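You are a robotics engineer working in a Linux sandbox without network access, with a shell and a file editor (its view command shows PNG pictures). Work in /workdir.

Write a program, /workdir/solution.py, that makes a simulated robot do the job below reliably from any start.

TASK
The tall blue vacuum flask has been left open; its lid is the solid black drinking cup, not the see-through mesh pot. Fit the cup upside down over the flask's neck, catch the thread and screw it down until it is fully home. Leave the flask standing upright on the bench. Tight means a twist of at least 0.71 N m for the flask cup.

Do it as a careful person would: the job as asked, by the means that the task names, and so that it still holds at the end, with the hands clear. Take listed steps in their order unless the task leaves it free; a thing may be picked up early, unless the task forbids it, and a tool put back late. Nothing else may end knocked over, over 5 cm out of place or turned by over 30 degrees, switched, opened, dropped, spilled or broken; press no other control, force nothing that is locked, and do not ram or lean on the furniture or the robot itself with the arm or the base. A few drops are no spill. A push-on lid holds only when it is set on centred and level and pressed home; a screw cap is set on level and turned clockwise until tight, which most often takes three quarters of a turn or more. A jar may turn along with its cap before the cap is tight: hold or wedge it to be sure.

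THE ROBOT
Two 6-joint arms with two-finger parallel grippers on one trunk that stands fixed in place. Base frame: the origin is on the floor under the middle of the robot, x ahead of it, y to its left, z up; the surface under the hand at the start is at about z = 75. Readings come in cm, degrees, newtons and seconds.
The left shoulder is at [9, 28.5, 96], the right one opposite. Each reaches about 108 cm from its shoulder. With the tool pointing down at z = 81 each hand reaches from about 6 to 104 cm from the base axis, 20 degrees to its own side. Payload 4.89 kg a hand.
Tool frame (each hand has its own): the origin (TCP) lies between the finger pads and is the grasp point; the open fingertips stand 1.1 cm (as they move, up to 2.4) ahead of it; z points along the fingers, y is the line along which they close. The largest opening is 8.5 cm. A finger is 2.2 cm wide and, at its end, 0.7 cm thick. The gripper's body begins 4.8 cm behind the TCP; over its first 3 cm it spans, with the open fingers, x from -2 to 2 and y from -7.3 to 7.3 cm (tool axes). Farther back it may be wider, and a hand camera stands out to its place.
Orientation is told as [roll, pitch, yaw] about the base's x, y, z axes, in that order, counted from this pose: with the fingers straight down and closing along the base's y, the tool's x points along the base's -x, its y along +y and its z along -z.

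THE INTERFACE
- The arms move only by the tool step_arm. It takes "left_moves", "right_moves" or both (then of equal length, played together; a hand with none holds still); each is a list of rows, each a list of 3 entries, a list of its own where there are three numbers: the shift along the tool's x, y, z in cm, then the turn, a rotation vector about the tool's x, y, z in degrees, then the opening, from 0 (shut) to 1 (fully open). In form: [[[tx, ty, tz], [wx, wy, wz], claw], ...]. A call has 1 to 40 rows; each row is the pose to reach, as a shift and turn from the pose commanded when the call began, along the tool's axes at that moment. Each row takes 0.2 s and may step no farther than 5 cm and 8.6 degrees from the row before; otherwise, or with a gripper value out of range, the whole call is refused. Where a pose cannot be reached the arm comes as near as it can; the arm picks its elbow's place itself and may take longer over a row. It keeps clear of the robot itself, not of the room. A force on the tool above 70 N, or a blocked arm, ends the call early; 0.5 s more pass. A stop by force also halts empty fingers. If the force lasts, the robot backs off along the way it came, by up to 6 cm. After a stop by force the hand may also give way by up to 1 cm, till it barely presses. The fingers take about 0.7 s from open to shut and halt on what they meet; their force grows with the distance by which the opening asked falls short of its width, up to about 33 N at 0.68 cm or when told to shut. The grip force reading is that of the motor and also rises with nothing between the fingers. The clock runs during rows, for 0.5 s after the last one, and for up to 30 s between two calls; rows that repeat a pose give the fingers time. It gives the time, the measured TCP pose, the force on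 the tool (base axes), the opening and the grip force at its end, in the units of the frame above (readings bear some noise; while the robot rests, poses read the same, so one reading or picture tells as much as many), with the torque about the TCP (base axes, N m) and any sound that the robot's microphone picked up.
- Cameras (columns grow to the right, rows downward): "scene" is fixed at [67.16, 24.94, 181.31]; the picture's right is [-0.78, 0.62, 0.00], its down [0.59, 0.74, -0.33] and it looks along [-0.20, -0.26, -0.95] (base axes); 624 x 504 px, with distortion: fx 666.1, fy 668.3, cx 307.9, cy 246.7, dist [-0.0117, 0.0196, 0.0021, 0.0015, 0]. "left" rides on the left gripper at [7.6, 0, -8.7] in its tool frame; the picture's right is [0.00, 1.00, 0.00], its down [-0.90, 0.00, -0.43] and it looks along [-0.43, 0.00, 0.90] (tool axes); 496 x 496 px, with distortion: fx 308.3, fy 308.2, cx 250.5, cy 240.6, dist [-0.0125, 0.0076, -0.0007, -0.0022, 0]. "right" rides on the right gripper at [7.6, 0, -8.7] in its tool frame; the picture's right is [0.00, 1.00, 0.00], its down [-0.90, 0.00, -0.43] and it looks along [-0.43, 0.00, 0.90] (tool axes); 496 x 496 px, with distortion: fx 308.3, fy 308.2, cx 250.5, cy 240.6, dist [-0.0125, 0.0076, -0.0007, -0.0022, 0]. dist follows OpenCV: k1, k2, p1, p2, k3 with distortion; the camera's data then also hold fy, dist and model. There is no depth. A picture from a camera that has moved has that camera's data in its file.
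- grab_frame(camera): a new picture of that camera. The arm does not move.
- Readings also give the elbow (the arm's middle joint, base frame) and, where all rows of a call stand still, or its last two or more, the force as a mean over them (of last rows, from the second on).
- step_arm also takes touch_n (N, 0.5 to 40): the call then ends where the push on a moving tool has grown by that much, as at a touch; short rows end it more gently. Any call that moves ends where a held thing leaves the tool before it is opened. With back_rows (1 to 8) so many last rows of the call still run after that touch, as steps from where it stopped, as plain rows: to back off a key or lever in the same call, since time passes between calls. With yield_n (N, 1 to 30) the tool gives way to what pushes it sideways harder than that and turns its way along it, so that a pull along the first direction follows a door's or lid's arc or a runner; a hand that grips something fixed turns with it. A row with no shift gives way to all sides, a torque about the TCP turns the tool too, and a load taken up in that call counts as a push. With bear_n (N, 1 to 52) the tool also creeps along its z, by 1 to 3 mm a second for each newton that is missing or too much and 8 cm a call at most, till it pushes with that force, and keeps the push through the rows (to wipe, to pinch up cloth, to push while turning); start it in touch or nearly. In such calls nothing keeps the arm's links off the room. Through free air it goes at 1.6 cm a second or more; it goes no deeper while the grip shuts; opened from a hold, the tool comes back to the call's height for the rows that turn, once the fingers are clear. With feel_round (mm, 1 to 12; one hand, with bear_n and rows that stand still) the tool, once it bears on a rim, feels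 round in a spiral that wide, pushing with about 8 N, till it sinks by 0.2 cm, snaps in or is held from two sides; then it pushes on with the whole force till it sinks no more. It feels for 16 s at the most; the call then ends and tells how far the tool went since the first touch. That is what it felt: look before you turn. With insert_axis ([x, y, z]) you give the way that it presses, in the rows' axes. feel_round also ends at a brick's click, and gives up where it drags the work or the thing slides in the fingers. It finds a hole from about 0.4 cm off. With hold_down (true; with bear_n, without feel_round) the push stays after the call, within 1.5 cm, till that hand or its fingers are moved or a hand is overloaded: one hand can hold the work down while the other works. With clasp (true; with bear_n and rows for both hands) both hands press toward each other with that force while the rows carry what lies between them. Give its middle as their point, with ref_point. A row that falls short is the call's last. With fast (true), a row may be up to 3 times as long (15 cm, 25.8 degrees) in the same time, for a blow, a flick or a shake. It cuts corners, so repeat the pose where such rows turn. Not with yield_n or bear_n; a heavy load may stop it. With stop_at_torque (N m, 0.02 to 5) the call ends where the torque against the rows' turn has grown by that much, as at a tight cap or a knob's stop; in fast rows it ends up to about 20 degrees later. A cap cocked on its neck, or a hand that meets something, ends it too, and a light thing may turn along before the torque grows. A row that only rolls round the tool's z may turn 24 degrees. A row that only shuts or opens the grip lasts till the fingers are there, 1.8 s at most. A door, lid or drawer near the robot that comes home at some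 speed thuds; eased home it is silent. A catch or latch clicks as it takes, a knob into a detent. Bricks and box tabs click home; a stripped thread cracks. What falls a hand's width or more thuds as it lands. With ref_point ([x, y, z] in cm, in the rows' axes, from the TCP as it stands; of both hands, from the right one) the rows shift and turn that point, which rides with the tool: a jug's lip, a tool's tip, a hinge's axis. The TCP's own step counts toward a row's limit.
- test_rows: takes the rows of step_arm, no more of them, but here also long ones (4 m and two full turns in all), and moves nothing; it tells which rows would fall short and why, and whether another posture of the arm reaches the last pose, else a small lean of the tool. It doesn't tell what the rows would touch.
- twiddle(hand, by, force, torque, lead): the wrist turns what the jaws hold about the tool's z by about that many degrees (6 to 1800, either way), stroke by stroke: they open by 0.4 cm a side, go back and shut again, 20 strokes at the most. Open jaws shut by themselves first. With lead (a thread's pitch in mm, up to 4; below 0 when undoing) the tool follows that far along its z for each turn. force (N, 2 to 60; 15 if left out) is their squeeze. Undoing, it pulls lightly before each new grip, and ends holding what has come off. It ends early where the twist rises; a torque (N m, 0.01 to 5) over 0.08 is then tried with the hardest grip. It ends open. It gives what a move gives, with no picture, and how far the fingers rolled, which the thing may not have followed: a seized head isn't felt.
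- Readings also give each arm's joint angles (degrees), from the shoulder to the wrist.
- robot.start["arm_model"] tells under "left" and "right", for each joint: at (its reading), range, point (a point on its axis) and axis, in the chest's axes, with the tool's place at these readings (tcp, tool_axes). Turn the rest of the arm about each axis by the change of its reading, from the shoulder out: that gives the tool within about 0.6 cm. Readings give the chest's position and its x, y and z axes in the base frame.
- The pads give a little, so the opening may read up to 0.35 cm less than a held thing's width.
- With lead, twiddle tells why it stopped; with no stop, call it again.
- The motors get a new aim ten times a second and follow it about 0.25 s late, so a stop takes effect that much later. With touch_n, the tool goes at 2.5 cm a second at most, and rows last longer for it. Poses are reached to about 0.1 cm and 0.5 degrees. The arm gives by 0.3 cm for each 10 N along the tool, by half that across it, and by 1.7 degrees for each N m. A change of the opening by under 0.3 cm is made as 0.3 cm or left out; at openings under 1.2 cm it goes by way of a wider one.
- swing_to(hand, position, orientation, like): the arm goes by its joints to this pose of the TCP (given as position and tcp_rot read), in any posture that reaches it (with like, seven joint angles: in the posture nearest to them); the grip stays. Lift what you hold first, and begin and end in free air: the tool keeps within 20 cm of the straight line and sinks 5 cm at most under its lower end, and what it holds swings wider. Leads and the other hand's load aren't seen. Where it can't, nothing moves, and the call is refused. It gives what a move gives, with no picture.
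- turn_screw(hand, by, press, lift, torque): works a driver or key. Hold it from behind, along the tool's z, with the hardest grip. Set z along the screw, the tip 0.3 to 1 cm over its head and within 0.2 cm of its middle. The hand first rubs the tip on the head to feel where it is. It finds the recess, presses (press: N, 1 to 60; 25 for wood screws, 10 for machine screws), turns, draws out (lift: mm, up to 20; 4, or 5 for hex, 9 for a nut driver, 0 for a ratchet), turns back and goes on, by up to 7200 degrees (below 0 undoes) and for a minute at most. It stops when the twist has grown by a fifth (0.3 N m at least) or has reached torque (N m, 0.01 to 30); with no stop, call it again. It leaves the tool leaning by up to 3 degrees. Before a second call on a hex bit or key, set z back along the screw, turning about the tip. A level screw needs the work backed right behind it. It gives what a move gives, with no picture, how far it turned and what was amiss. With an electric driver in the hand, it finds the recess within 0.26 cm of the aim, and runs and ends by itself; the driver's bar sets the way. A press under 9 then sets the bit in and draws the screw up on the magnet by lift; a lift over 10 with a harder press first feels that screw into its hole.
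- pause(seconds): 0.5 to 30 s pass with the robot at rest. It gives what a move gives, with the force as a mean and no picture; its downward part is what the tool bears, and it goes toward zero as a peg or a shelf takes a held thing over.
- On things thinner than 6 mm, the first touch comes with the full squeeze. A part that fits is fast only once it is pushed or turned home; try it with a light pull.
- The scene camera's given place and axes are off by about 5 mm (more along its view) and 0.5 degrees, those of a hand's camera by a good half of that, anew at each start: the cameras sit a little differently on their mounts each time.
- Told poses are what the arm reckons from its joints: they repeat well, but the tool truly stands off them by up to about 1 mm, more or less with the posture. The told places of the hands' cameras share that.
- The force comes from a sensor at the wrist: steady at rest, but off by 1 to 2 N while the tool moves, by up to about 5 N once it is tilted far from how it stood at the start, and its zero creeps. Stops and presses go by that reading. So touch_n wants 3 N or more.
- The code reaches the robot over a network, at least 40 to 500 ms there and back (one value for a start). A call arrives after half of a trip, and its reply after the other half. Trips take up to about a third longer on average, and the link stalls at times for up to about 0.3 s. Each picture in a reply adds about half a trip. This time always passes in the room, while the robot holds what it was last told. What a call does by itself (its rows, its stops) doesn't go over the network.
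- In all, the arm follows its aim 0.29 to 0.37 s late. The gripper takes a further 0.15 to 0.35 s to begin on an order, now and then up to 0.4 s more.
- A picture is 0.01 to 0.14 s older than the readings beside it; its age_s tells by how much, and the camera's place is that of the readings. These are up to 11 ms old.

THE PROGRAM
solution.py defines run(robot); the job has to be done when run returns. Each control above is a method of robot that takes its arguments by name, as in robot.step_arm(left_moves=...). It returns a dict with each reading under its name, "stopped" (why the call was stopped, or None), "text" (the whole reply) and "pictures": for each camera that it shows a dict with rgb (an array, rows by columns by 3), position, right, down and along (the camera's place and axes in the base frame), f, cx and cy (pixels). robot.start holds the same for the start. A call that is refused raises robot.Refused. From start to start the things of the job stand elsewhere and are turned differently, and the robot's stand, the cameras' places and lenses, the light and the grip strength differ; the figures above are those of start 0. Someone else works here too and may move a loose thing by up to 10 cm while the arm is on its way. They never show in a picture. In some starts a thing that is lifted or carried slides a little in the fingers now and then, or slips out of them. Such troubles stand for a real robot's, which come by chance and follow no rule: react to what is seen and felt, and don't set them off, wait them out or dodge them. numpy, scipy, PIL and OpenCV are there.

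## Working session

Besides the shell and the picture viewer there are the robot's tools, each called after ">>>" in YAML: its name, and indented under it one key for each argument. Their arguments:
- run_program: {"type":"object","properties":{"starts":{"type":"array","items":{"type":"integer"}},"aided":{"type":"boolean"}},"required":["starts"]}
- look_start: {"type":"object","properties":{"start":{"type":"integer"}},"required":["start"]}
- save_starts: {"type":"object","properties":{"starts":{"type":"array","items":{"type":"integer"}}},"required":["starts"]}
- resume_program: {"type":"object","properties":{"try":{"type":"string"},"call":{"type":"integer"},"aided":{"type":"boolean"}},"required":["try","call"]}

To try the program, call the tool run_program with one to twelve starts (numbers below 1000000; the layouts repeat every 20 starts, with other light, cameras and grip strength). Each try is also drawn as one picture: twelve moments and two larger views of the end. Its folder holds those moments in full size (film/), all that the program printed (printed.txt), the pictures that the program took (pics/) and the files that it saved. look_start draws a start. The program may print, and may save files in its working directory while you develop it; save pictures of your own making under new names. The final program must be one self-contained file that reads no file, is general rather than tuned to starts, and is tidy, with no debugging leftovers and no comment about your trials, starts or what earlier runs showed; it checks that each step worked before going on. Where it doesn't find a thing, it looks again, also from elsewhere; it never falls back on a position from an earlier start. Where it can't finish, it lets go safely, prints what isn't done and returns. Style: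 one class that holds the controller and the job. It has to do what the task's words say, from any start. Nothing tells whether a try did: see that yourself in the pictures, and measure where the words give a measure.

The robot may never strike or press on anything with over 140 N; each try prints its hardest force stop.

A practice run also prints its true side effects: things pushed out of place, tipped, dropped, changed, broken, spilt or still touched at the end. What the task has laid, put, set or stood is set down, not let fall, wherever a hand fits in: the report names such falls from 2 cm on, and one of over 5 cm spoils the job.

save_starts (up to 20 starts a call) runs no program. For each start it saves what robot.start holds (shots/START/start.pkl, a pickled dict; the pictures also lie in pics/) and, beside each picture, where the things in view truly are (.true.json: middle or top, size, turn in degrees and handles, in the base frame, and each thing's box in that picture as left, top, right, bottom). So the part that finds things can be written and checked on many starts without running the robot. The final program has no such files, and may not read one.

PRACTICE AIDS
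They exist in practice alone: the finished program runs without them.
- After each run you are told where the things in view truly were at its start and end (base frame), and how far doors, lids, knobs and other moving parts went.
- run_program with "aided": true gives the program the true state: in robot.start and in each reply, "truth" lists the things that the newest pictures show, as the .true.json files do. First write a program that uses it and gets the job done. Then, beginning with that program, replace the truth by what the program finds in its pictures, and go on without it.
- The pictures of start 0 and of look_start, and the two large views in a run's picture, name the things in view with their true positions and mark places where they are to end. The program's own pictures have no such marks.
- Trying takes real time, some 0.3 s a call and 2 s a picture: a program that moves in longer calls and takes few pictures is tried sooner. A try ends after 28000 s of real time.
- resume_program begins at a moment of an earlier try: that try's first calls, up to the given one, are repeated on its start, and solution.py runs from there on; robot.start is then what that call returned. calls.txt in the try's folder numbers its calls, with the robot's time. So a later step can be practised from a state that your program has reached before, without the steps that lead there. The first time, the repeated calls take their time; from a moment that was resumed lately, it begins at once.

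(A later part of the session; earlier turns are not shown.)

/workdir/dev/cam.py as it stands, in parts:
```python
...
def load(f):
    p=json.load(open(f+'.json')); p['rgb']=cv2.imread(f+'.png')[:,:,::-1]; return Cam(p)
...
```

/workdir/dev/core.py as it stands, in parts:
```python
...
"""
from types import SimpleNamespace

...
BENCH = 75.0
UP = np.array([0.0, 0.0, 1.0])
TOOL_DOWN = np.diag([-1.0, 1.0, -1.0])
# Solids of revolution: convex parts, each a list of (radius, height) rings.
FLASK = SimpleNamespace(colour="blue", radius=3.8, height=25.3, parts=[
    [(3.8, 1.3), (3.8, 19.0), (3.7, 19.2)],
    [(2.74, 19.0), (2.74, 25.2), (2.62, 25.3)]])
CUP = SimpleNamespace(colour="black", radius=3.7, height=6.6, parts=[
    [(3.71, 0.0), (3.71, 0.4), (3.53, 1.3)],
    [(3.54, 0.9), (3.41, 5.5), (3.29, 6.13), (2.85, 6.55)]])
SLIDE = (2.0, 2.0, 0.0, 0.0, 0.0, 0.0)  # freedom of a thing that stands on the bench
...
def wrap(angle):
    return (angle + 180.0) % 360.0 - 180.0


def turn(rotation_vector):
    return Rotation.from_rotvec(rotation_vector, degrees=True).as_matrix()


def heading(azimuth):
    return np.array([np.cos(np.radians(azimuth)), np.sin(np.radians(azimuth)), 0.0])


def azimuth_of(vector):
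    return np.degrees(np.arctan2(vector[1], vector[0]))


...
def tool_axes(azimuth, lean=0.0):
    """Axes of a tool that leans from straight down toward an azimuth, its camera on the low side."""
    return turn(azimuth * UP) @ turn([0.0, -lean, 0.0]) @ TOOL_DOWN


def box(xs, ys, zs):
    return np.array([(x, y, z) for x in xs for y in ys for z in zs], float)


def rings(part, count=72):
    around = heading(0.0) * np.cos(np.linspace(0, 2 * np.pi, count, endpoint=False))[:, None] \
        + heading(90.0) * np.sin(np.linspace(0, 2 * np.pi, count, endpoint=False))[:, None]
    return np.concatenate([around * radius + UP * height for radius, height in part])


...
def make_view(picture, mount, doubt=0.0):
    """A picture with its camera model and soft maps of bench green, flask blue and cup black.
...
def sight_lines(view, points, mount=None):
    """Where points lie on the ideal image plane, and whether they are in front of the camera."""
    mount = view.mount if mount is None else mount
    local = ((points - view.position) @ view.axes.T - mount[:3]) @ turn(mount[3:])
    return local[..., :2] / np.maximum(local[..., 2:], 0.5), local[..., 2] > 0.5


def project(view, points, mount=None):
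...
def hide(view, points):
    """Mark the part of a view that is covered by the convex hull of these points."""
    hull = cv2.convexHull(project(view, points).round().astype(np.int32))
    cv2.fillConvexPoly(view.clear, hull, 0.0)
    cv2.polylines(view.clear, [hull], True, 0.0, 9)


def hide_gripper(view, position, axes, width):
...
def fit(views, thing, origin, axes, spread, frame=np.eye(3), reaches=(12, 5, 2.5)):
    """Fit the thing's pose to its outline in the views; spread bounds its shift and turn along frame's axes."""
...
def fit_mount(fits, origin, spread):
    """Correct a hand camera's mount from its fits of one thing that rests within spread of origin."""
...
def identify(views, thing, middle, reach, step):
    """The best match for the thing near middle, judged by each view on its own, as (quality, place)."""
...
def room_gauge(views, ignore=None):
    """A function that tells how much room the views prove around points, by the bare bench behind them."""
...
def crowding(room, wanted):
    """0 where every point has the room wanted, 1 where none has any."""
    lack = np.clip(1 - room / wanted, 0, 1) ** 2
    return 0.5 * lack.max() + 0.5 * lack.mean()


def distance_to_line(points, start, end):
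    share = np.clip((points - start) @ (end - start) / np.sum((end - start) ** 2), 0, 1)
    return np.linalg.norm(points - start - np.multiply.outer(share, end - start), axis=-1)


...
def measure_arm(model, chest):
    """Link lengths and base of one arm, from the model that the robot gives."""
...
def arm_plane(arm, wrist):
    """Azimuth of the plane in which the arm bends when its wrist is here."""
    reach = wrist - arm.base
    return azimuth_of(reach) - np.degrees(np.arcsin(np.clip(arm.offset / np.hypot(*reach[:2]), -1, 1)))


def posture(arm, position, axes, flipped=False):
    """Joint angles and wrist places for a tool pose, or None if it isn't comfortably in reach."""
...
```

```bash
cd /workdir/dev; cat > p3_job.py <<'E'


# ---------------------------------------------------------------- the job

HANDS = ("left", "right")
SAFE = 113.0        # height of the TCP from which a hand clears everything, however it is turned
CARRY = 108.0       # height of the TCP at which the carried cup clears the flask
GRIP = 3.8          # how far the cup's mouth lies ahead of the TCP
SEAT = 20.3         # height over the bench at which the cup's mouth meets the thread
HOLD_LEAN = 80.0
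TIGHT = 0.71        # the twist that the task asks for
FIRM = 1.0          # the twist aimed at
STILL = (np.zeros(3), np.zeros(3))

CAMERA = box((7.5, 10.7), (-1.7, 1.7), (-11.0, -7.5))
GRIPPER = np.vstack([box((-1.1, 1.1), (-5.6, 5.6), (1.0,)), box((-2.0, 2.0), (-7.4, 7.4), (-3.5, -7.5)),
                     box((-5.2,), (-2.0, 2.0), (-12.0, -8.0)), CAMERA])


class FlaskJob:
    """The controller of both arms and the steps of the job; a step that fails raises RuntimeError."""

    def __init__(self, robot):
        self.robot = robot
        self.state = robot.start
        chest = np.array(robot.start["chest position"])
        self.arms = {hand: measure_arm(robot.start["arm_model"][hand], chest) for hand in HANDS}
        self.mounts = {camera: np.zeros(6) for camera in HANDS + ("scene",)}
        self.claws = dict.fromkeys(HANDS, 1.0)
        self.calibrated = set()
        self.flipped = set()
        self.tried_holds = []
        self.views = []
        self.turner, self.holder = "right", "left"
        self.flask = self.cup = None
        self.mouth = self.mouth_bias = np.zeros(3)

    # ------------------------------------------------------------ motion

    def pose(self, hand):
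        axes = Rotation.from_euler("xyz", self.state[hand + "_tcp_rot"], degrees=True).as_matrix() @ TOOL_DOWN
        return np.array(self.state[hand + "_position"], float), axes

    def width(self, hand):
        return self.state[hand + "_gripper_width"]

    def holds(self, hand):
        return self.claws[hand] == 0 and 6.6 < self.width(hand) < 7.9

    def plane(self, hand, position, axes=TOOL_DOWN):
        return arm_plane(self.arms[hand], position - self.arms[hand].tool * axes[:, 2])

    def wrist_azimuth(self, hand, position, axes):
        """The tool's azimuth, counted so that it never passes the wrist's limit."""
        plane = self.plane(hand, position, axes)
        return plane + wrap(azimuth_of(axes[:, 1]) - 90 - plane)

    def step(self, hand, rows, **options):
        """Play rows of (shift, turn) with the hand's present grip; returns why they stopped early, if they did."""
        held = self.holds(hand)
        moves = [[list(map(float, shift)), list(map(float, spin)), self.claws[hand]] for shift, spin in rows]
        self.state = self.robot.step_arm(**{hand + "_moves": moves}, **options)
        if held and not self.holds(hand):
            raise RuntimeError(f"the {hand} hand lost its hold")
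        return self.state["stopped"]

    def move(self, hand, position, axes=None, pace=3.5, touch=None):
        """Go straight to a pose; with touch, stop at that force and return whether something was met."""
        start, start_axes = self.pose(hand)
        axes = start_axes if axes is None else axes
        first, last = self.wrist_azimuth(hand, start, start_axes), self.wrist_azimuth(hand, position, axes)
        level = turn(-first * UP) @ start_axes
        tilt = turn_of(turn(-last * UP) @ axes @ level.T)
        count = int(max(np.linalg.norm(position - start) / pace, np.hypot(last - first, np.linalg.norm(tilt)) / 7.5)) + 1
        path = [(start + (position - start) * share, turn((first + (last - first) * share) * UP) @ turn(tilt * share) @ level)
                for share in np.linspace(0, 1, count + 1)[1:]]
        for index in range(0, count, 22):
            stretch = path[index:index + 22]
            origin, frame = self.pose(hand)
            rows = [((place - origin) @ frame, turn_of(frame.T @ turned)) for place, turned in stretch + stretch[-1:] * 2]
            stopped = self.step(hand, rows, **({"touch_n": touch} if touch else {}))
            if stopped and touch:
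                return True
            origin, frame = self.pose(hand)
            if stopped or np.linalg.norm(origin - stretch[-1][0]) > 0.7 or np.linalg.norm(turn_of(frame.T @ stretch[-1][1])) > 3:
                raise RuntimeError(f"the {hand} arm fell short of its aim")
        return False

    def swing(self, hand, position, axes, flipped):
        """Go to a pose in free air by the joints, which lets the wrist change its posture."""
        target = posture(self.arms[hand], position, axes, flipped)
        orientation = Rotation.from_matrix(axes @ TOOL_DOWN).as_euler("xyz", degrees=True)
        self.state = self.robot.swing_to(hand=hand, position=position.tolist(), orientation=orientation.tolist(),
                                         like=target.joints.tolist())
        (self.flipped.add if flipped else self.flipped.discard)(hand)
        self.move(hand, position, axes)

    def grip(self, hand, claw):
        self.claws[hand] = claw
        self.step(hand, [STILL] * 2)
        if claw == 0 and not self.holds(hand):
            raise RuntimeError(f"the {hand} hand closed on {self.width(hand):.1f} cm")

    def rise(self, hand, height):
        position, _ = self.pose(hand)
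        if position[2] < height - 0.5:
            self.move(hand, at_height(position, height))

    def park(self, hand):
        home = np.array([42.0, 45.0 * self.arms[hand].side, 118.0])
        if hand in self.flipped:
            self.swing(hand, home, TOOL_DOWN, False)
        self.move(hand, home, TOOL_DOWN, pace=3.5 if self.holds(hand) else 4.5)

    # ------------------------------------------------------------ looking

    def look(self, camera):
        picture = self.robot.grab_frame(camera=camera)["pictures"][camera]
        doubt = 1.0 if camera == "scene" else 0.2 if camera in self.calibrated else 0.5
        view = make_view(picture, self.mounts[camera], doubt)
        for hand in HANDS:
            hide_gripper(view, *self.pose(hand), self.width(hand))
        return view

    def confirm(self, view, thing, place, leeway):
        """Fit a standing thing close to where it was last seen."""
        found = fit([view], thing, place, np.eye(3), SLIDE)
        if found.quality < 0.3 or np.linalg.norm(found.origin - place) > leeway:
            raise RuntimeError(f"the {thing.name} isn't where it was")
        return found

    def survey(self):
        """Find the flask and the cup, from further places if need be."""
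        self.views = [self.look(camera) for camera in self.mounts]
        lookouts = [(hand, np.array([x, y * self.arms[hand].side, 118.0])) for x, y in ((50, 5), (62, 25), (38, 20))
                    for hand in ("right", "left")]
        while True:
            (flask_match, self.flask), (cup_match, self.cup) = (
                identify(self.views, thing, (62, 0), 45, 1.0) for thing in (FLASK, CUP))
            if flask_match > 0.55 and cup_match > 0.65:
                return
            if not lookouts:
                raise RuntimeError("the flask can't be seen" if flask_match <= 0.55 else "the cup can't be seen")
            hand, position = lookouts.pop(0)
            self.park(HANDS[hand == "left"])
            self.move(hand, position, TOOL_DOWN)
            self.views = [self.look("scene"), self.look(hand)]

    def inspect_flask(self, hand):
        """Look at the flask from three sides, which places it finely and corrects the camera's mount."""
        neck = self.flask + UP * FLASK.height
        plane = self.plane(hand, neck)
        for lean in (0, 15, 30, 45):
            poses = [tool_axes(plane, lean) @ turn([0, 0, roll]) for roll in (75, 0, -75)]
            position = neck - 8.5 * poses[0][:, 2]
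            if all(posture(self.arms[hand], position, axes) for axes in poses):
                break
        self.move(hand, at_height(position - 5 * heading(plane), SAFE) if lean else position, poses[0])
        fits = []
        for axes in poses:
            self.move(hand, position, axes)
            self.views.append(self.look(hand))
            _, place = identify(self.views[-1:], FLASK, self.flask, 3, 0.5)
            fits.append(self.confirm(self.views[-1], FLASK, self.flask if place is None else place, 2.0))
        found = fit_mount(fits, fits[1].origin, 1.0)
        if found.quality < 0.6:
            raise RuntimeError("the views of the flask disagree")
        self.mounts[hand][:] = found.mount
        self.calibrated.add(hand)
        self.flask = found.origin

    # ------------------------------------------------------------ holding the flask

    def hold_path(self, azimuth):
        """Places of the holder's TCP from free air down to its grip on the flask."""
        return [self.flask - back * heading(azimuth) + UP * height
                for back, height in ((12.0, SAFE - BENCH), (9.5, 20.5), (6.2, 17.0), (0.4, 15.5))]

    def plan_hold(self):
        """The side from which to hold the flask and the wrist's posture, for the most room."""
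        arm = self.arms[self.holder]
        gauge = room_gauge(self.views, self.flask + rings([(4.5, 0), (4.5, FLASK.height)]))
        options = []
        for azimuth, flipped in itertools.product(-arm.side * np.arange(-10, 150, 5), (False, True)):
            axes, path = tool_axes(azimuth, HOLD_LEAN), self.hold_path(azimuth)
            postures = [posture(arm, position, axes, flipped) for position in path]
            if not all(postures) or postures[-1].knuckle[2] < postures[-1].wrist[2] - 1:
                continue
            camera = np.vstack([position + CAMERA @ axes.T for position in path[2:]])
            cost = crowding(gauge(camera), 2.5) + 0.2 * flipped
            cost += 2 * crowding(np.linalg.norm((camera - self.cup)[:, :2], axis=1) - CUP.radius, 3.0)
            cost += crowding(np.linalg.norm((postures[-1].forearm - self.flask)[:2], keepdims=True) - 14, 10.0)
            cost += 0.002 * abs(azimuth + arm.side * 100) + sum(abs(azimuth - old) < 12 for old in self.tried_holds)
            options.append((cost, azimuth, flipped))
        if not options:
            raise RuntimeError("the flask is out of reach")
        return min(options)[1:]

    def hold_flask(self, azimuth, flipped):
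        hand, axes = self.holder, tool_axes(azimuth, HOLD_LEAN)
        if flipped:
            self.swing(hand, self.hold_path(azimuth)[0] + 8 * UP, axes, True)
        self.move(hand, self.hold_path(azimuth)[0], axes)
        for stage in (1, 2, 3):
            if stage == 1:
                self.move(hand, self.hold_path(azimuth)[1] + 3 * UP, axes, pace=2.5)
            elif self.move(hand, self.hold_path(azimuth)[stage], axes, pace=0.5, touch=6):
                self.tried_holds.append(azimuth)
                raise RuntimeError("something stands in the holder's way")
            seen = self.confirm(self.look(hand), FLASK, self.flask, 1.2).origin
            self.flask = self.flask + axes[:, 1] * np.dot(seen - self.flask, axes[:, 1])
        self.move(hand, self.hold_path(azimuth)[3], axes)
        self.grip(hand, 0.0)

    def release_flask(self):
        hand = self.holder
        if self.claws[hand] == 0:
            self.grip(hand, 1.0)
        position, axes = self.pose(hand)
        if position[2] < CARRY - 4:
            for place in self.hold_path(azimuth_of(axes[:, 2]))[2::-1]:
                if place[2] > self.pose(hand)[0][2] + 0.5:
                    self.move(hand, place, pace=1.5 if place[2] < CARRY else 3.5)
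        self.park(hand)

    # ------------------------------------------------------------ taking the cup

    def plan_grasp(self):
        """The azimuth at which the hand has the most room around the cup."""
        hand, position = self.turner, self.cup + UP * GRIP
        gauge = room_gauge(self.views, self.cup + rings([(4.2, 0), (4.2, CUP.height)]))
        other, other_axes = self.pose(self.holder)
        plane = self.plane(hand, position)

        def cost(azimuth):
            points = position + GRIPPER @ tool_axes(azimuth).T
            to_flask = np.linalg.norm((points - self.flask)[:, :2], axis=1) - FLASK.radius
            to_holder = distance_to_line(points, other - 4 * other_axes[:, 2], other - 30 * other_axes[:, 2]) - 7.5
            return (crowding(gauge(points), 2.0) + 2 * crowding(np.minimum(to_flask, to_holder), 4.0)
                    + 0.0003 * abs(azimuth - plane - 60))

        return min(plane + np.arange(-160, 161, 10), key=cost)

    def take_cup(self):
        hand = self.turner
        plane = self.plane(hand, self.cup)
        for azimuth in (plane - 90, plane + 30):
            self.move(hand, at_height(self.cup, CARRY), tool_axes(azimuth))
            self.views.append(self.look(hand))
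            _, place = identify(self.views[-1:], CUP, self.cup, 3, 0.5)
            self.cup = self.confirm(self.views[-1], CUP, self.cup if place is None else place, 2.0).origin
        axes = tool_axes(self.plan_grasp())
        self.move(hand, at_height(self.cup, CARRY), axes)
        self.move(hand, at_height(self.cup, BENCH + 23), axes)
        for height in (10.0, GRIP):
            self.cup = self.confirm(self.look(hand), CUP, self.cup, 1.2).origin
            if self.move(hand, self.cup + UP * height, axes, pace=0.8, touch=6):
                raise RuntimeError("something stands in the way to the cup")
        self.cup = self.confirm(self.look(hand), CUP, self.cup, 0.7).origin
        self.grip(hand, 0.0)
        position, axes = self.pose(hand)
        self.mouth, self.mouth_bias = (self.cup - position) @ axes * [1, 0, 1], np.zeros(3)
        self.mouth_bias = self.sight_mouth(self.look(hand)) - self.mouth
        self.move(hand, at_height(position, CARRY), pace=2.5)

    def sight_mouth(self, view):
        """Where the mouth of the held cup lies in the tool's frame."""
        position, axes = self.pose(self.turner)
        found = fit([view], CUP, position + axes @ self.mouth, axes @ TOOL_DOWN, (1, 0.15, 1, 0, 3, 0), axes)
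        return (found.origin - position) @ axes * [1, 0, 1] - self.mouth_bias if found.quality > 0.25 else self.mouth

    def mouth_height(self):
        position, axes = self.pose(self.turner)
        return (position + axes @ self.mouth)[2] - BENCH

    def release_cup(self):
        """Leave the cup on the neck if it is over it, else stand it where it was; then take the hand away."""
        hand = self.turner
        if self.holds(hand) and not self.cup_on_neck():
            self.rise(hand, CARRY - 2)
            self.move(hand, at_height(self.cup, CARRY))
            axes = tool_axes(self.plan_grasp())
            self.move(hand, at_height(self.cup, CARRY), axes)
            self.move(hand, self.cup - axes @ self.mouth + 2 * UP, pace=2.0)
            self.move(hand, self.cup - axes @ self.mouth - 2 * UP, pace=0.4, touch=4)
        if self.claws[hand] == 0:
            self.grip(hand, 1.0)
        self.rise(hand, CARRY - 2.5)
        self.park(hand)

    def cup_on_neck(self):
        position, _ = self.pose(self.turner)
        return np.linalg.norm((position - self.flask)[:2]) < 2 and self.mouth_height() < FLASK.height - 2

    # ------------------------------------------------------------ the thread

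    def wound_back(self):
        """Axes of the turner over the flask with its wrist ready for a long stroke."""
        return tool_axes(self.plane(self.turner, self.flask) + 160)

    def aim_cup(self):
        """Sight the neck and the cup's mouth in one picture and bring the one over the other."""
        hand, axes = self.turner, self.wound_back()
        self.move(hand, at_height(self.flask - 7 * axes[:, 0], CARRY), axes)
        view = self.look(hand)
        self.mouth = self.sight_mouth(view)
        position, held = self.pose(hand)
        hide(view, position + held @ self.mouth + rings([(3.9, 0), (3.9, CUP.height)]))
        self.flask = self.confirm(view, FLASK, self.flask, 1.0).origin
        self.move(hand, self.flask + UP * (FLASK.height + 1.5) - axes @ self.mouth, axes, pace=2.0)

    def seat_cup(self):
        hand = self.turner
        for _ in range(3):
            self.aim_cup()
            self.move(hand, self.pose(hand)[0] - UP * (self.mouth_height() - SEAT + 2), pace=0.4, touch=4)
            if self.mouth_height() > SEAT + 0.6:
                self.step(hand, [STILL] * 5, bear_n=8, feel_round=7)
            if abs(self.mouth_height() - SEAT) < 1.0:
                return
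            self.move(hand, self.pose(hand)[0] + UP * (FLASK.height + 2 - self.mouth_height()), pace=1.0)
        raise RuntimeError("the cup won't go down over the neck")

    def twist(self):
        return self.state[self.turner + "_ft_torque"][2]

    def spin(self, angles, **options):
        """Turn the cup about its own axis, clockwise, through these angles; returns how far it went."""
        before = self.wrist_azimuth(self.turner, *self.pose(self.turner))
        self.step(self.turner, [(np.zeros(3), UP * angle) for angle in angles],
                  ref_point=(self.mouth * [1, 1, 0]).tolist(), **options)
        return before - self.wrist_azimuth(self.turner, *self.pose(self.turner))

    def regrip(self):
        """Let go, wind the wrist back and take the cup again; returns the twist reading without load."""
        hand = self.turner
        position, axes = self.pose(hand)
        centre = at_height(position + axes @ self.mouth, BENCH + SEAT + GRIP - 0.3)
        self.grip(hand, 1.0)
        self.move(hand, centre, self.wound_back())
        zero = self.twist()
        self.grip(hand, 0.0)
        self.mouth = UP * GRIP
        return zero

    def tighten(self, zero):
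        """Turn on by small steps till the twist is firm or grows no more; returns the most that it reached."""
        twists = [0.0]
        while len(twists) < 20 and twists[-1] < FIRM and (len(twists) < 6 or twists[-1] > max(twists[:-3]) + 0.03):
            angle = 4.0 if twists[-1] < 0.7 else 2.0
            self.spin([angle / 2, angle, angle, angle])
            twists.append(self.twist() - zero)
        return max(twists)

    def screw_cup(self):
        self.step(self.turner, [STILL] * 2)
        zero, turned = self.twist(), 0.0
        for _ in range(6):
            turned += self.spin(np.arange(1, 41) * 6.0, bear_n=6, stop_at_torque=0.22)
            if self.state["stopped"]:
                twist = self.tighten(zero)
                if twist > TIGHT + 0.1:
                    return twist
            zero = self.regrip()
        raise RuntimeError("the cup doesn't come tight")

    # ------------------------------------------------------------ the whole job

    def attempt(self):
        self.survey()
        hover = self.flask + UP * (FLASK.height + GRIP + 2)
        self.turner, self.holder = ("right", "left") if posture(self.arms["right"], hover, TOOL_DOWN) else HANDS
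        self.park(self.holder)
        self.inspect_flask(self.turner)
        self.park(self.turner)
        self.inspect_flask(self.holder)
        azimuth, flipped = self.plan_hold()
        if np.dot(self.cup - self.flask, heading(azimuth)) > 0:
            self.hold_flask(azimuth, flipped)
            self.take_cup()
        else:
            self.park(self.holder)
            self.take_cup()
            self.park(self.turner)
            self.hold_flask(azimuth, flipped)
        self.seat_cup()
        twist = self.screw_cup()
        self.release_cup()
        self.release_flask()
        return twist

    def withdraw(self):
        for release in (self.release_cup, self.release_flask):
            try:
                release()
            except (RuntimeError, self.robot.Refused) as trouble:
                print(f"While withdrawing: {trouble}.")

    def run(self):
        for _ in range(4):
            try:
                twist = self.attempt()
            except (RuntimeError, self.robot.Refused) as trouble:
                print(f"Setback: {trouble}.")
                self.withdraw()
            else:
                print(f"Done: the cup is screwed home on the flask with {twist:.2f} N m.")
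                return
        print("Not done: the cup is not screwed tight on the flask.")


def run(robot):
    FlaskJob(robot).run()
E
python3 - <<'E'
import re
p='/workdir/dev/p1_vision.py'; s=open(p).read()
s=s.replace('from types import SimpleNamespace','import itertools\nfrom types import SimpleNamespace')
s=s.replace('SimpleNamespace(colour="blue"','SimpleNamespace(name="flask", colour="blue"').replace('SimpleNamespace(colour="black"','SimpleNamespace(name="cup", colour="black"')
s=s.replace('''def heading(azimuth):''','''def turn_of(matrix):
    return Rotation.from_matrix(matrix).as_rotvec(degrees=True)


def at_height(point, height):
    return np.array([point[0], point[1], height])


def heading(azimuth):''')
s=s.replace('''    hull = cv2.convexHull(project(view, points).round().astype(np.int32))
    cv2.fillConvexPoly(view.clear''','''    if not sight_lines(view, points)[1].all():
        return
    hull = cv2.convexHull(project(view, points).round().astype(np.int32))
    cv2.fillConvexPoly(view.clear''')
open(p,'w').write(s)
E
cat > devlog.py <<'E'


# ======== development logging only
import pickle as _pk, traceback as _tb
class Dev(FlaskJob):
    def __init__(s, robot):
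        super().__init__(robot); s.T={}; s.L=[]; s.tag=''; s.watch(robot.start)
    def p(s,*a):
        print('%5.1f'%s.state['time_s'],*[np.round(x,2).tolist() if isinstance(x,(np.ndarray,float,np.floating)) else x for x in a])
    def watch(s,rep):
        for t in rep.get('truth',[]):
            if 'size' not in t: continue
            o=s.T.get(t['name']); s.T[t['name']]=t
            if o and np.linalg.norm(np.subtract(o['centre'],t['centre']))>.3 and not (t['name']=='flask cup' and s.claws[s.turner]==0):
                s.p('MOVED',s.tag,t['name'],o['centre'],t['centre'],t['tilt'])
    def step(s,hand,rows,**o):
        try: return super().step(hand,rows,**o)
        finally:
            s.watch(s.state); st=s.state['stopped']
            if st and 'as much as was asked' not in st and 'amount asked' not in st: s.p('STOP',s.tag,st[:200])
            if 'sound' in s.state['text'].lower() or 'heard' in s.state['text'].lower(): s.p('SOUND',s.state['text'][-200:])
    def look(s,c):
        r=s.robot; keep={}
        class P:
            def grab_frame(_,**k):
                keep['r']=r.grab_frame(**k); return keep['r']
        s.robot=P()
        try: v=super().look(c)
        finally: s.robot=r
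        s.watch(keep['r'])
        s.L.append(dict(tag=s.tag,cam=c,pic=keep['r']['pictures'][c],truth=keep['r'].get('truth'),pose={h:s.pose(h) for h in HANDS},width={h:s.width(h) for h in HANDS},mount=s.mounts[c].copy(),flask=s.flask,cup=s.cup))
        return v
    def err(s,name,p):
        t=s.T.get(name); return (np.array(p)-t['centre'])[:2] if t else np.array(p)[:2]
    def confirm(s,view,thing,place,leeway):
        f=fit([view],thing,place,np.eye(3),SLIDE)
        s.qs.append('%.2f/%.2f'%(f.quality,np.linalg.norm(f.origin-place)))
        return super().confirm(view,thing,place,leeway)
    def sight_mouth(s,view):
        m=super().sight_mouth(view); p,a=s.pose(s.turner); t=s.T.get('flask cup')
        s.qs.append('mouth%s'%np.round(m,2)+(' true%s tilt %s'%(np.round((t['centre']-UP*3.3-p)@a,2),t['tilt']) if t else '')); return m
    def spin(s,angles,**o):
        r=super().spin(angles,**o); s.qs.append('%.0f:%.2f'%(r,s.twist())); return r
def _wrap(name,info):
    def f(s,*a,**k):
        old=(s.tag,getattr(s,'qs',[])); s.tag=name; s.qs=[]; r=None
        try:
            r=getattr(FlaskJob,name)(s,*a,**k); return r
        finally:
            try: s.p(name,*a,*info(s,r),*s.qs)
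            except Exception as e: s.p(name,'?',*s.qs)
            s.tag,s.qs=old
    setattr(Dev,name,f)
_F=lambda s,r:[s.err('vacuum flask',s.flask)]
for _n,_i in dict(survey=lambda s,r:[s.flask[:2],s.cup[:2]],inspect_flask=_F,plan_hold=lambda s,r:[r[0],r[1]],hold_flask=lambda s,r:_F(s,r)+[s.width(s.holder),s.T.get('vacuum flask',{}).get('tilt')],
    plan_grasp=lambda s,r:[r],take_cup=lambda s,r:[s.width(s.turner)],aim_cup=_F,seat_cup=lambda s,r:[s.mouth_height()],screw_cup=lambda s,r:[r,s.mouth_height()]).items(): _wrap(_n,_i)
def run(robot):
    j=Dev(robot)
    try: j.run()
    finally:
        j.p('end'); _pk.dump(j.L,open('log.pkl','wb'))
E
cat > build.sh <<'E'
#!/bin/bash
cd /workdir/dev; cat p1_vision.py p2_plan.py p3_job.py > core.py
if [ "$1" = final ]; then cp core.py ../solution.py; else cat core.py devlog.py $1 > ../solution.py; fi
python3 -m py_compile ../solution.py && rm -rf ../__pycache__
E
chmod +x build.sh; ./build.sh
```

```text
(no output)
```

>>> run_program:
  starts: [0]
  aided: true

```text
start 0: the program ran to its end; ended at 174 s after 68 calls; force stops 0; side effects: none; picture: runs/011_start0/film.png
truly, at the start (base frame, cm): vacuum flask middle [65.0, 14.8, 87.6], turned 16.0 degrees; packing carton back flap middle [57.5, -30.6, 86.8], turned to 4.0 degrees (shut -90.0, open 60.0); packing carton right flap middle [67.3, -16.4, 86.3], turned to 5.0 degrees (shut -90.0, open 60.0); packing carton front flap middle [78.7, -29.4, 86.7], turned to 6.0 degrees (shut -90.0, open 60.0); rubber stamp middle [46.0, 37.0, 78.9], turned -100.0 degrees; flask cup middle [60.0, -7.0, 78.3], turned 90.0 degrees; packing carton left flap middle [68.7, -43.8, 86.3], turned to 7.0 degrees (shut -90.0, open 60.0)
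truly, at the end (base frame, cm): vacuum flask middle [64.9, 14.7, 87.6], turned 15.0 degrees; packing carton back flap middle [57.5, -30.6, 86.8], turned to 4.0 degrees (shut -90.0, open 60.0); rubber stamp middle [46.0, 37.0, 78.9], turned -100.0 degrees; packing carton left flap middle [68.7, -43.8, 86.3], turned to 7.0 degrees (shut -90.0, open 60.0); flask cup middle [64.9, 14.7, 98.2], turned -117.0 degrees; job card middle [50.0, 51.0, 75.0], turned -94.0 degrees
truly, parts that move: packing carton back flap turns from -90 (shut) to 60 (open) degrees: 4 at the start, 4 to 4 on the way, 4 at the end; packing carton right flap turns from -90 (shut) to 60 (open) degrees: 5 at the start, 5 to 5 on the way, 5 at the end; packing carton front flap turns from -90 (shut) to 60 (open) degrees: 6 at the start, 6 to 6 on the way, 6 at the end; packing carton left flap turns from -90 (shut) to 60 (open) degrees: 7 at the start, 7 to 7 on the way, 7 at the end
  0.0 survey [64.49, 13.71] [59.36, -8.4]
 18.5 inspect_flask right [0.0, -0.01] 0.81/0.00 0.75/0.01 0.71/0.00
 37.7 inspect_flask left [0.01, -0.0] 0.81/0.00 0.83/0.00 0.84/0.00
 37.7 plan_hold -100.0 False
 63.8 hold_flask -100.0 False [-0.02, 0.0] 7.34 0 0.97/0.09 0.98/0.07 0.98/0.06
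 73.0 plan_grasp 50.93
 97.5 take_cup 7.34 0.86/0.01 0.61/0.03 0.55/0.08 0.81/0.18 0.42/0.04 mouth[ 0.05 -0.    3.79] true[-0.01 -0.    3.85] tilt 0
106.0 aim_cup [0.01, 0.02] mouth[0.1  0.   3.48] true[-0.01 -0.02  3.87] tilt 0 1.00/0.04
110.5 seat_cup 20.67
151.0 screw_cup 1.02 19.95 239:0.09 98:-0.44 2:0.47 4:0.65 4:0.83 2:0.90 2:0.99 2:1.02
Done: the cup is screwed home on the flask with 1.02 N m.
174.1 end
```

View /workdir/runs/011_start0/film.png

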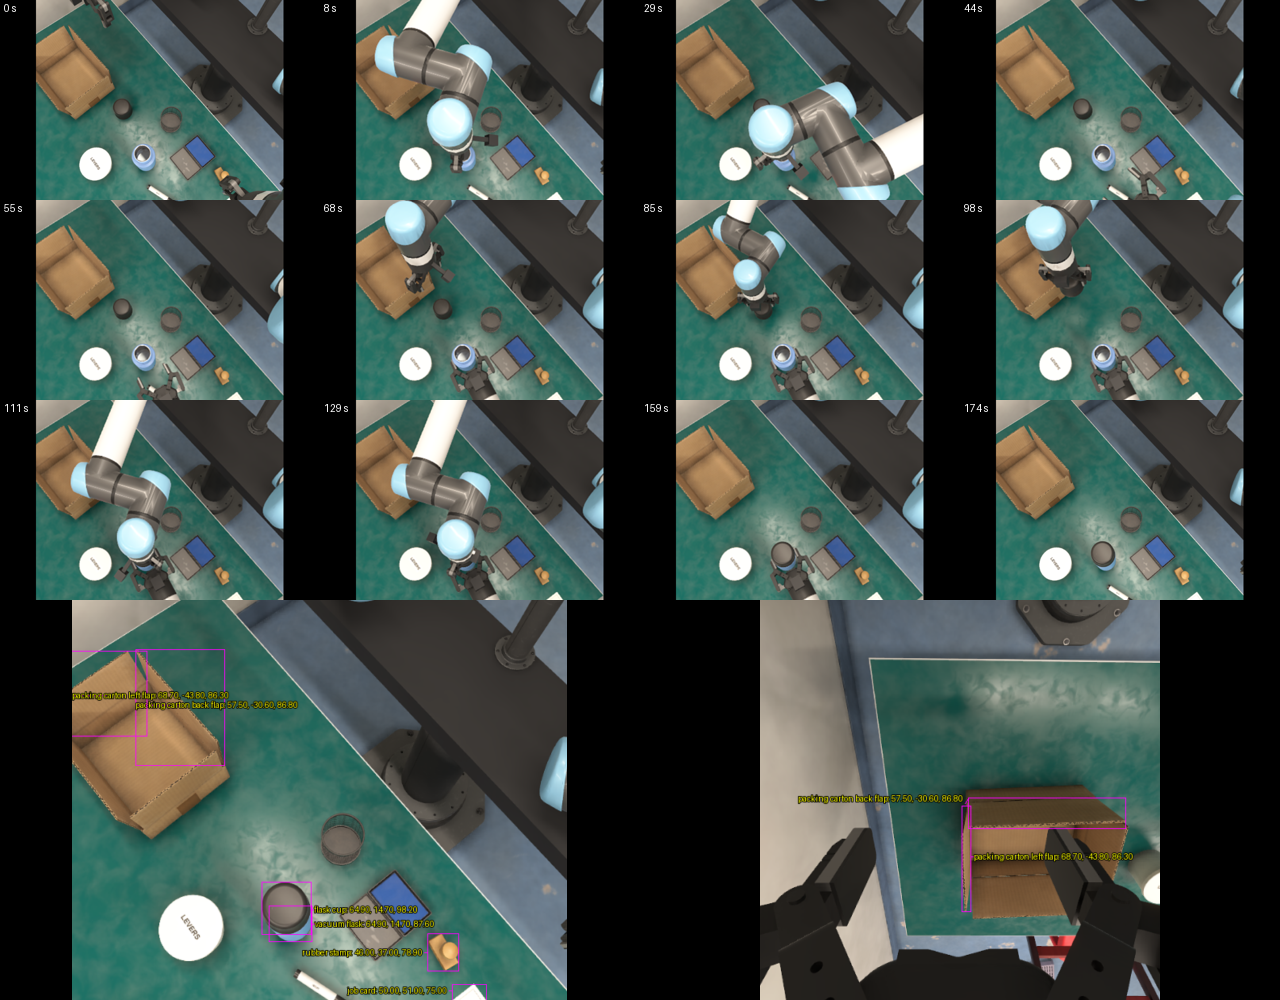

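```bash
cd /workdir/dev; python3 - <<'E'
p='p3_job.py'; s=open(p).read()
s=s.replace('''        home = np.array([42.0, 45.0 * self.arms[hand].side, 118.0])
''','''        side = self.arms[hand].side
        home = np.array([42.0, side * (38.0 if self.flask is None else max(38.0, side * self.flask[1] + 26)), 118.0])
''')
s=s.replace('''            if self.mouth_height() > SEAT + 0.6:
                self.step(hand, [STILL] * 5, bear_n=8, feel_round=7)
''','''            if self.mouth_height() > FLASK.height - 1.5:
                self.step(hand, [STILL] * 5, bear_n=8, feel_round=7)
            self.step(hand, [STILL] * 8, bear_n=8)
''')
open(p,'w').write(s)
E
./build.sh
```

```text
(no output)
```

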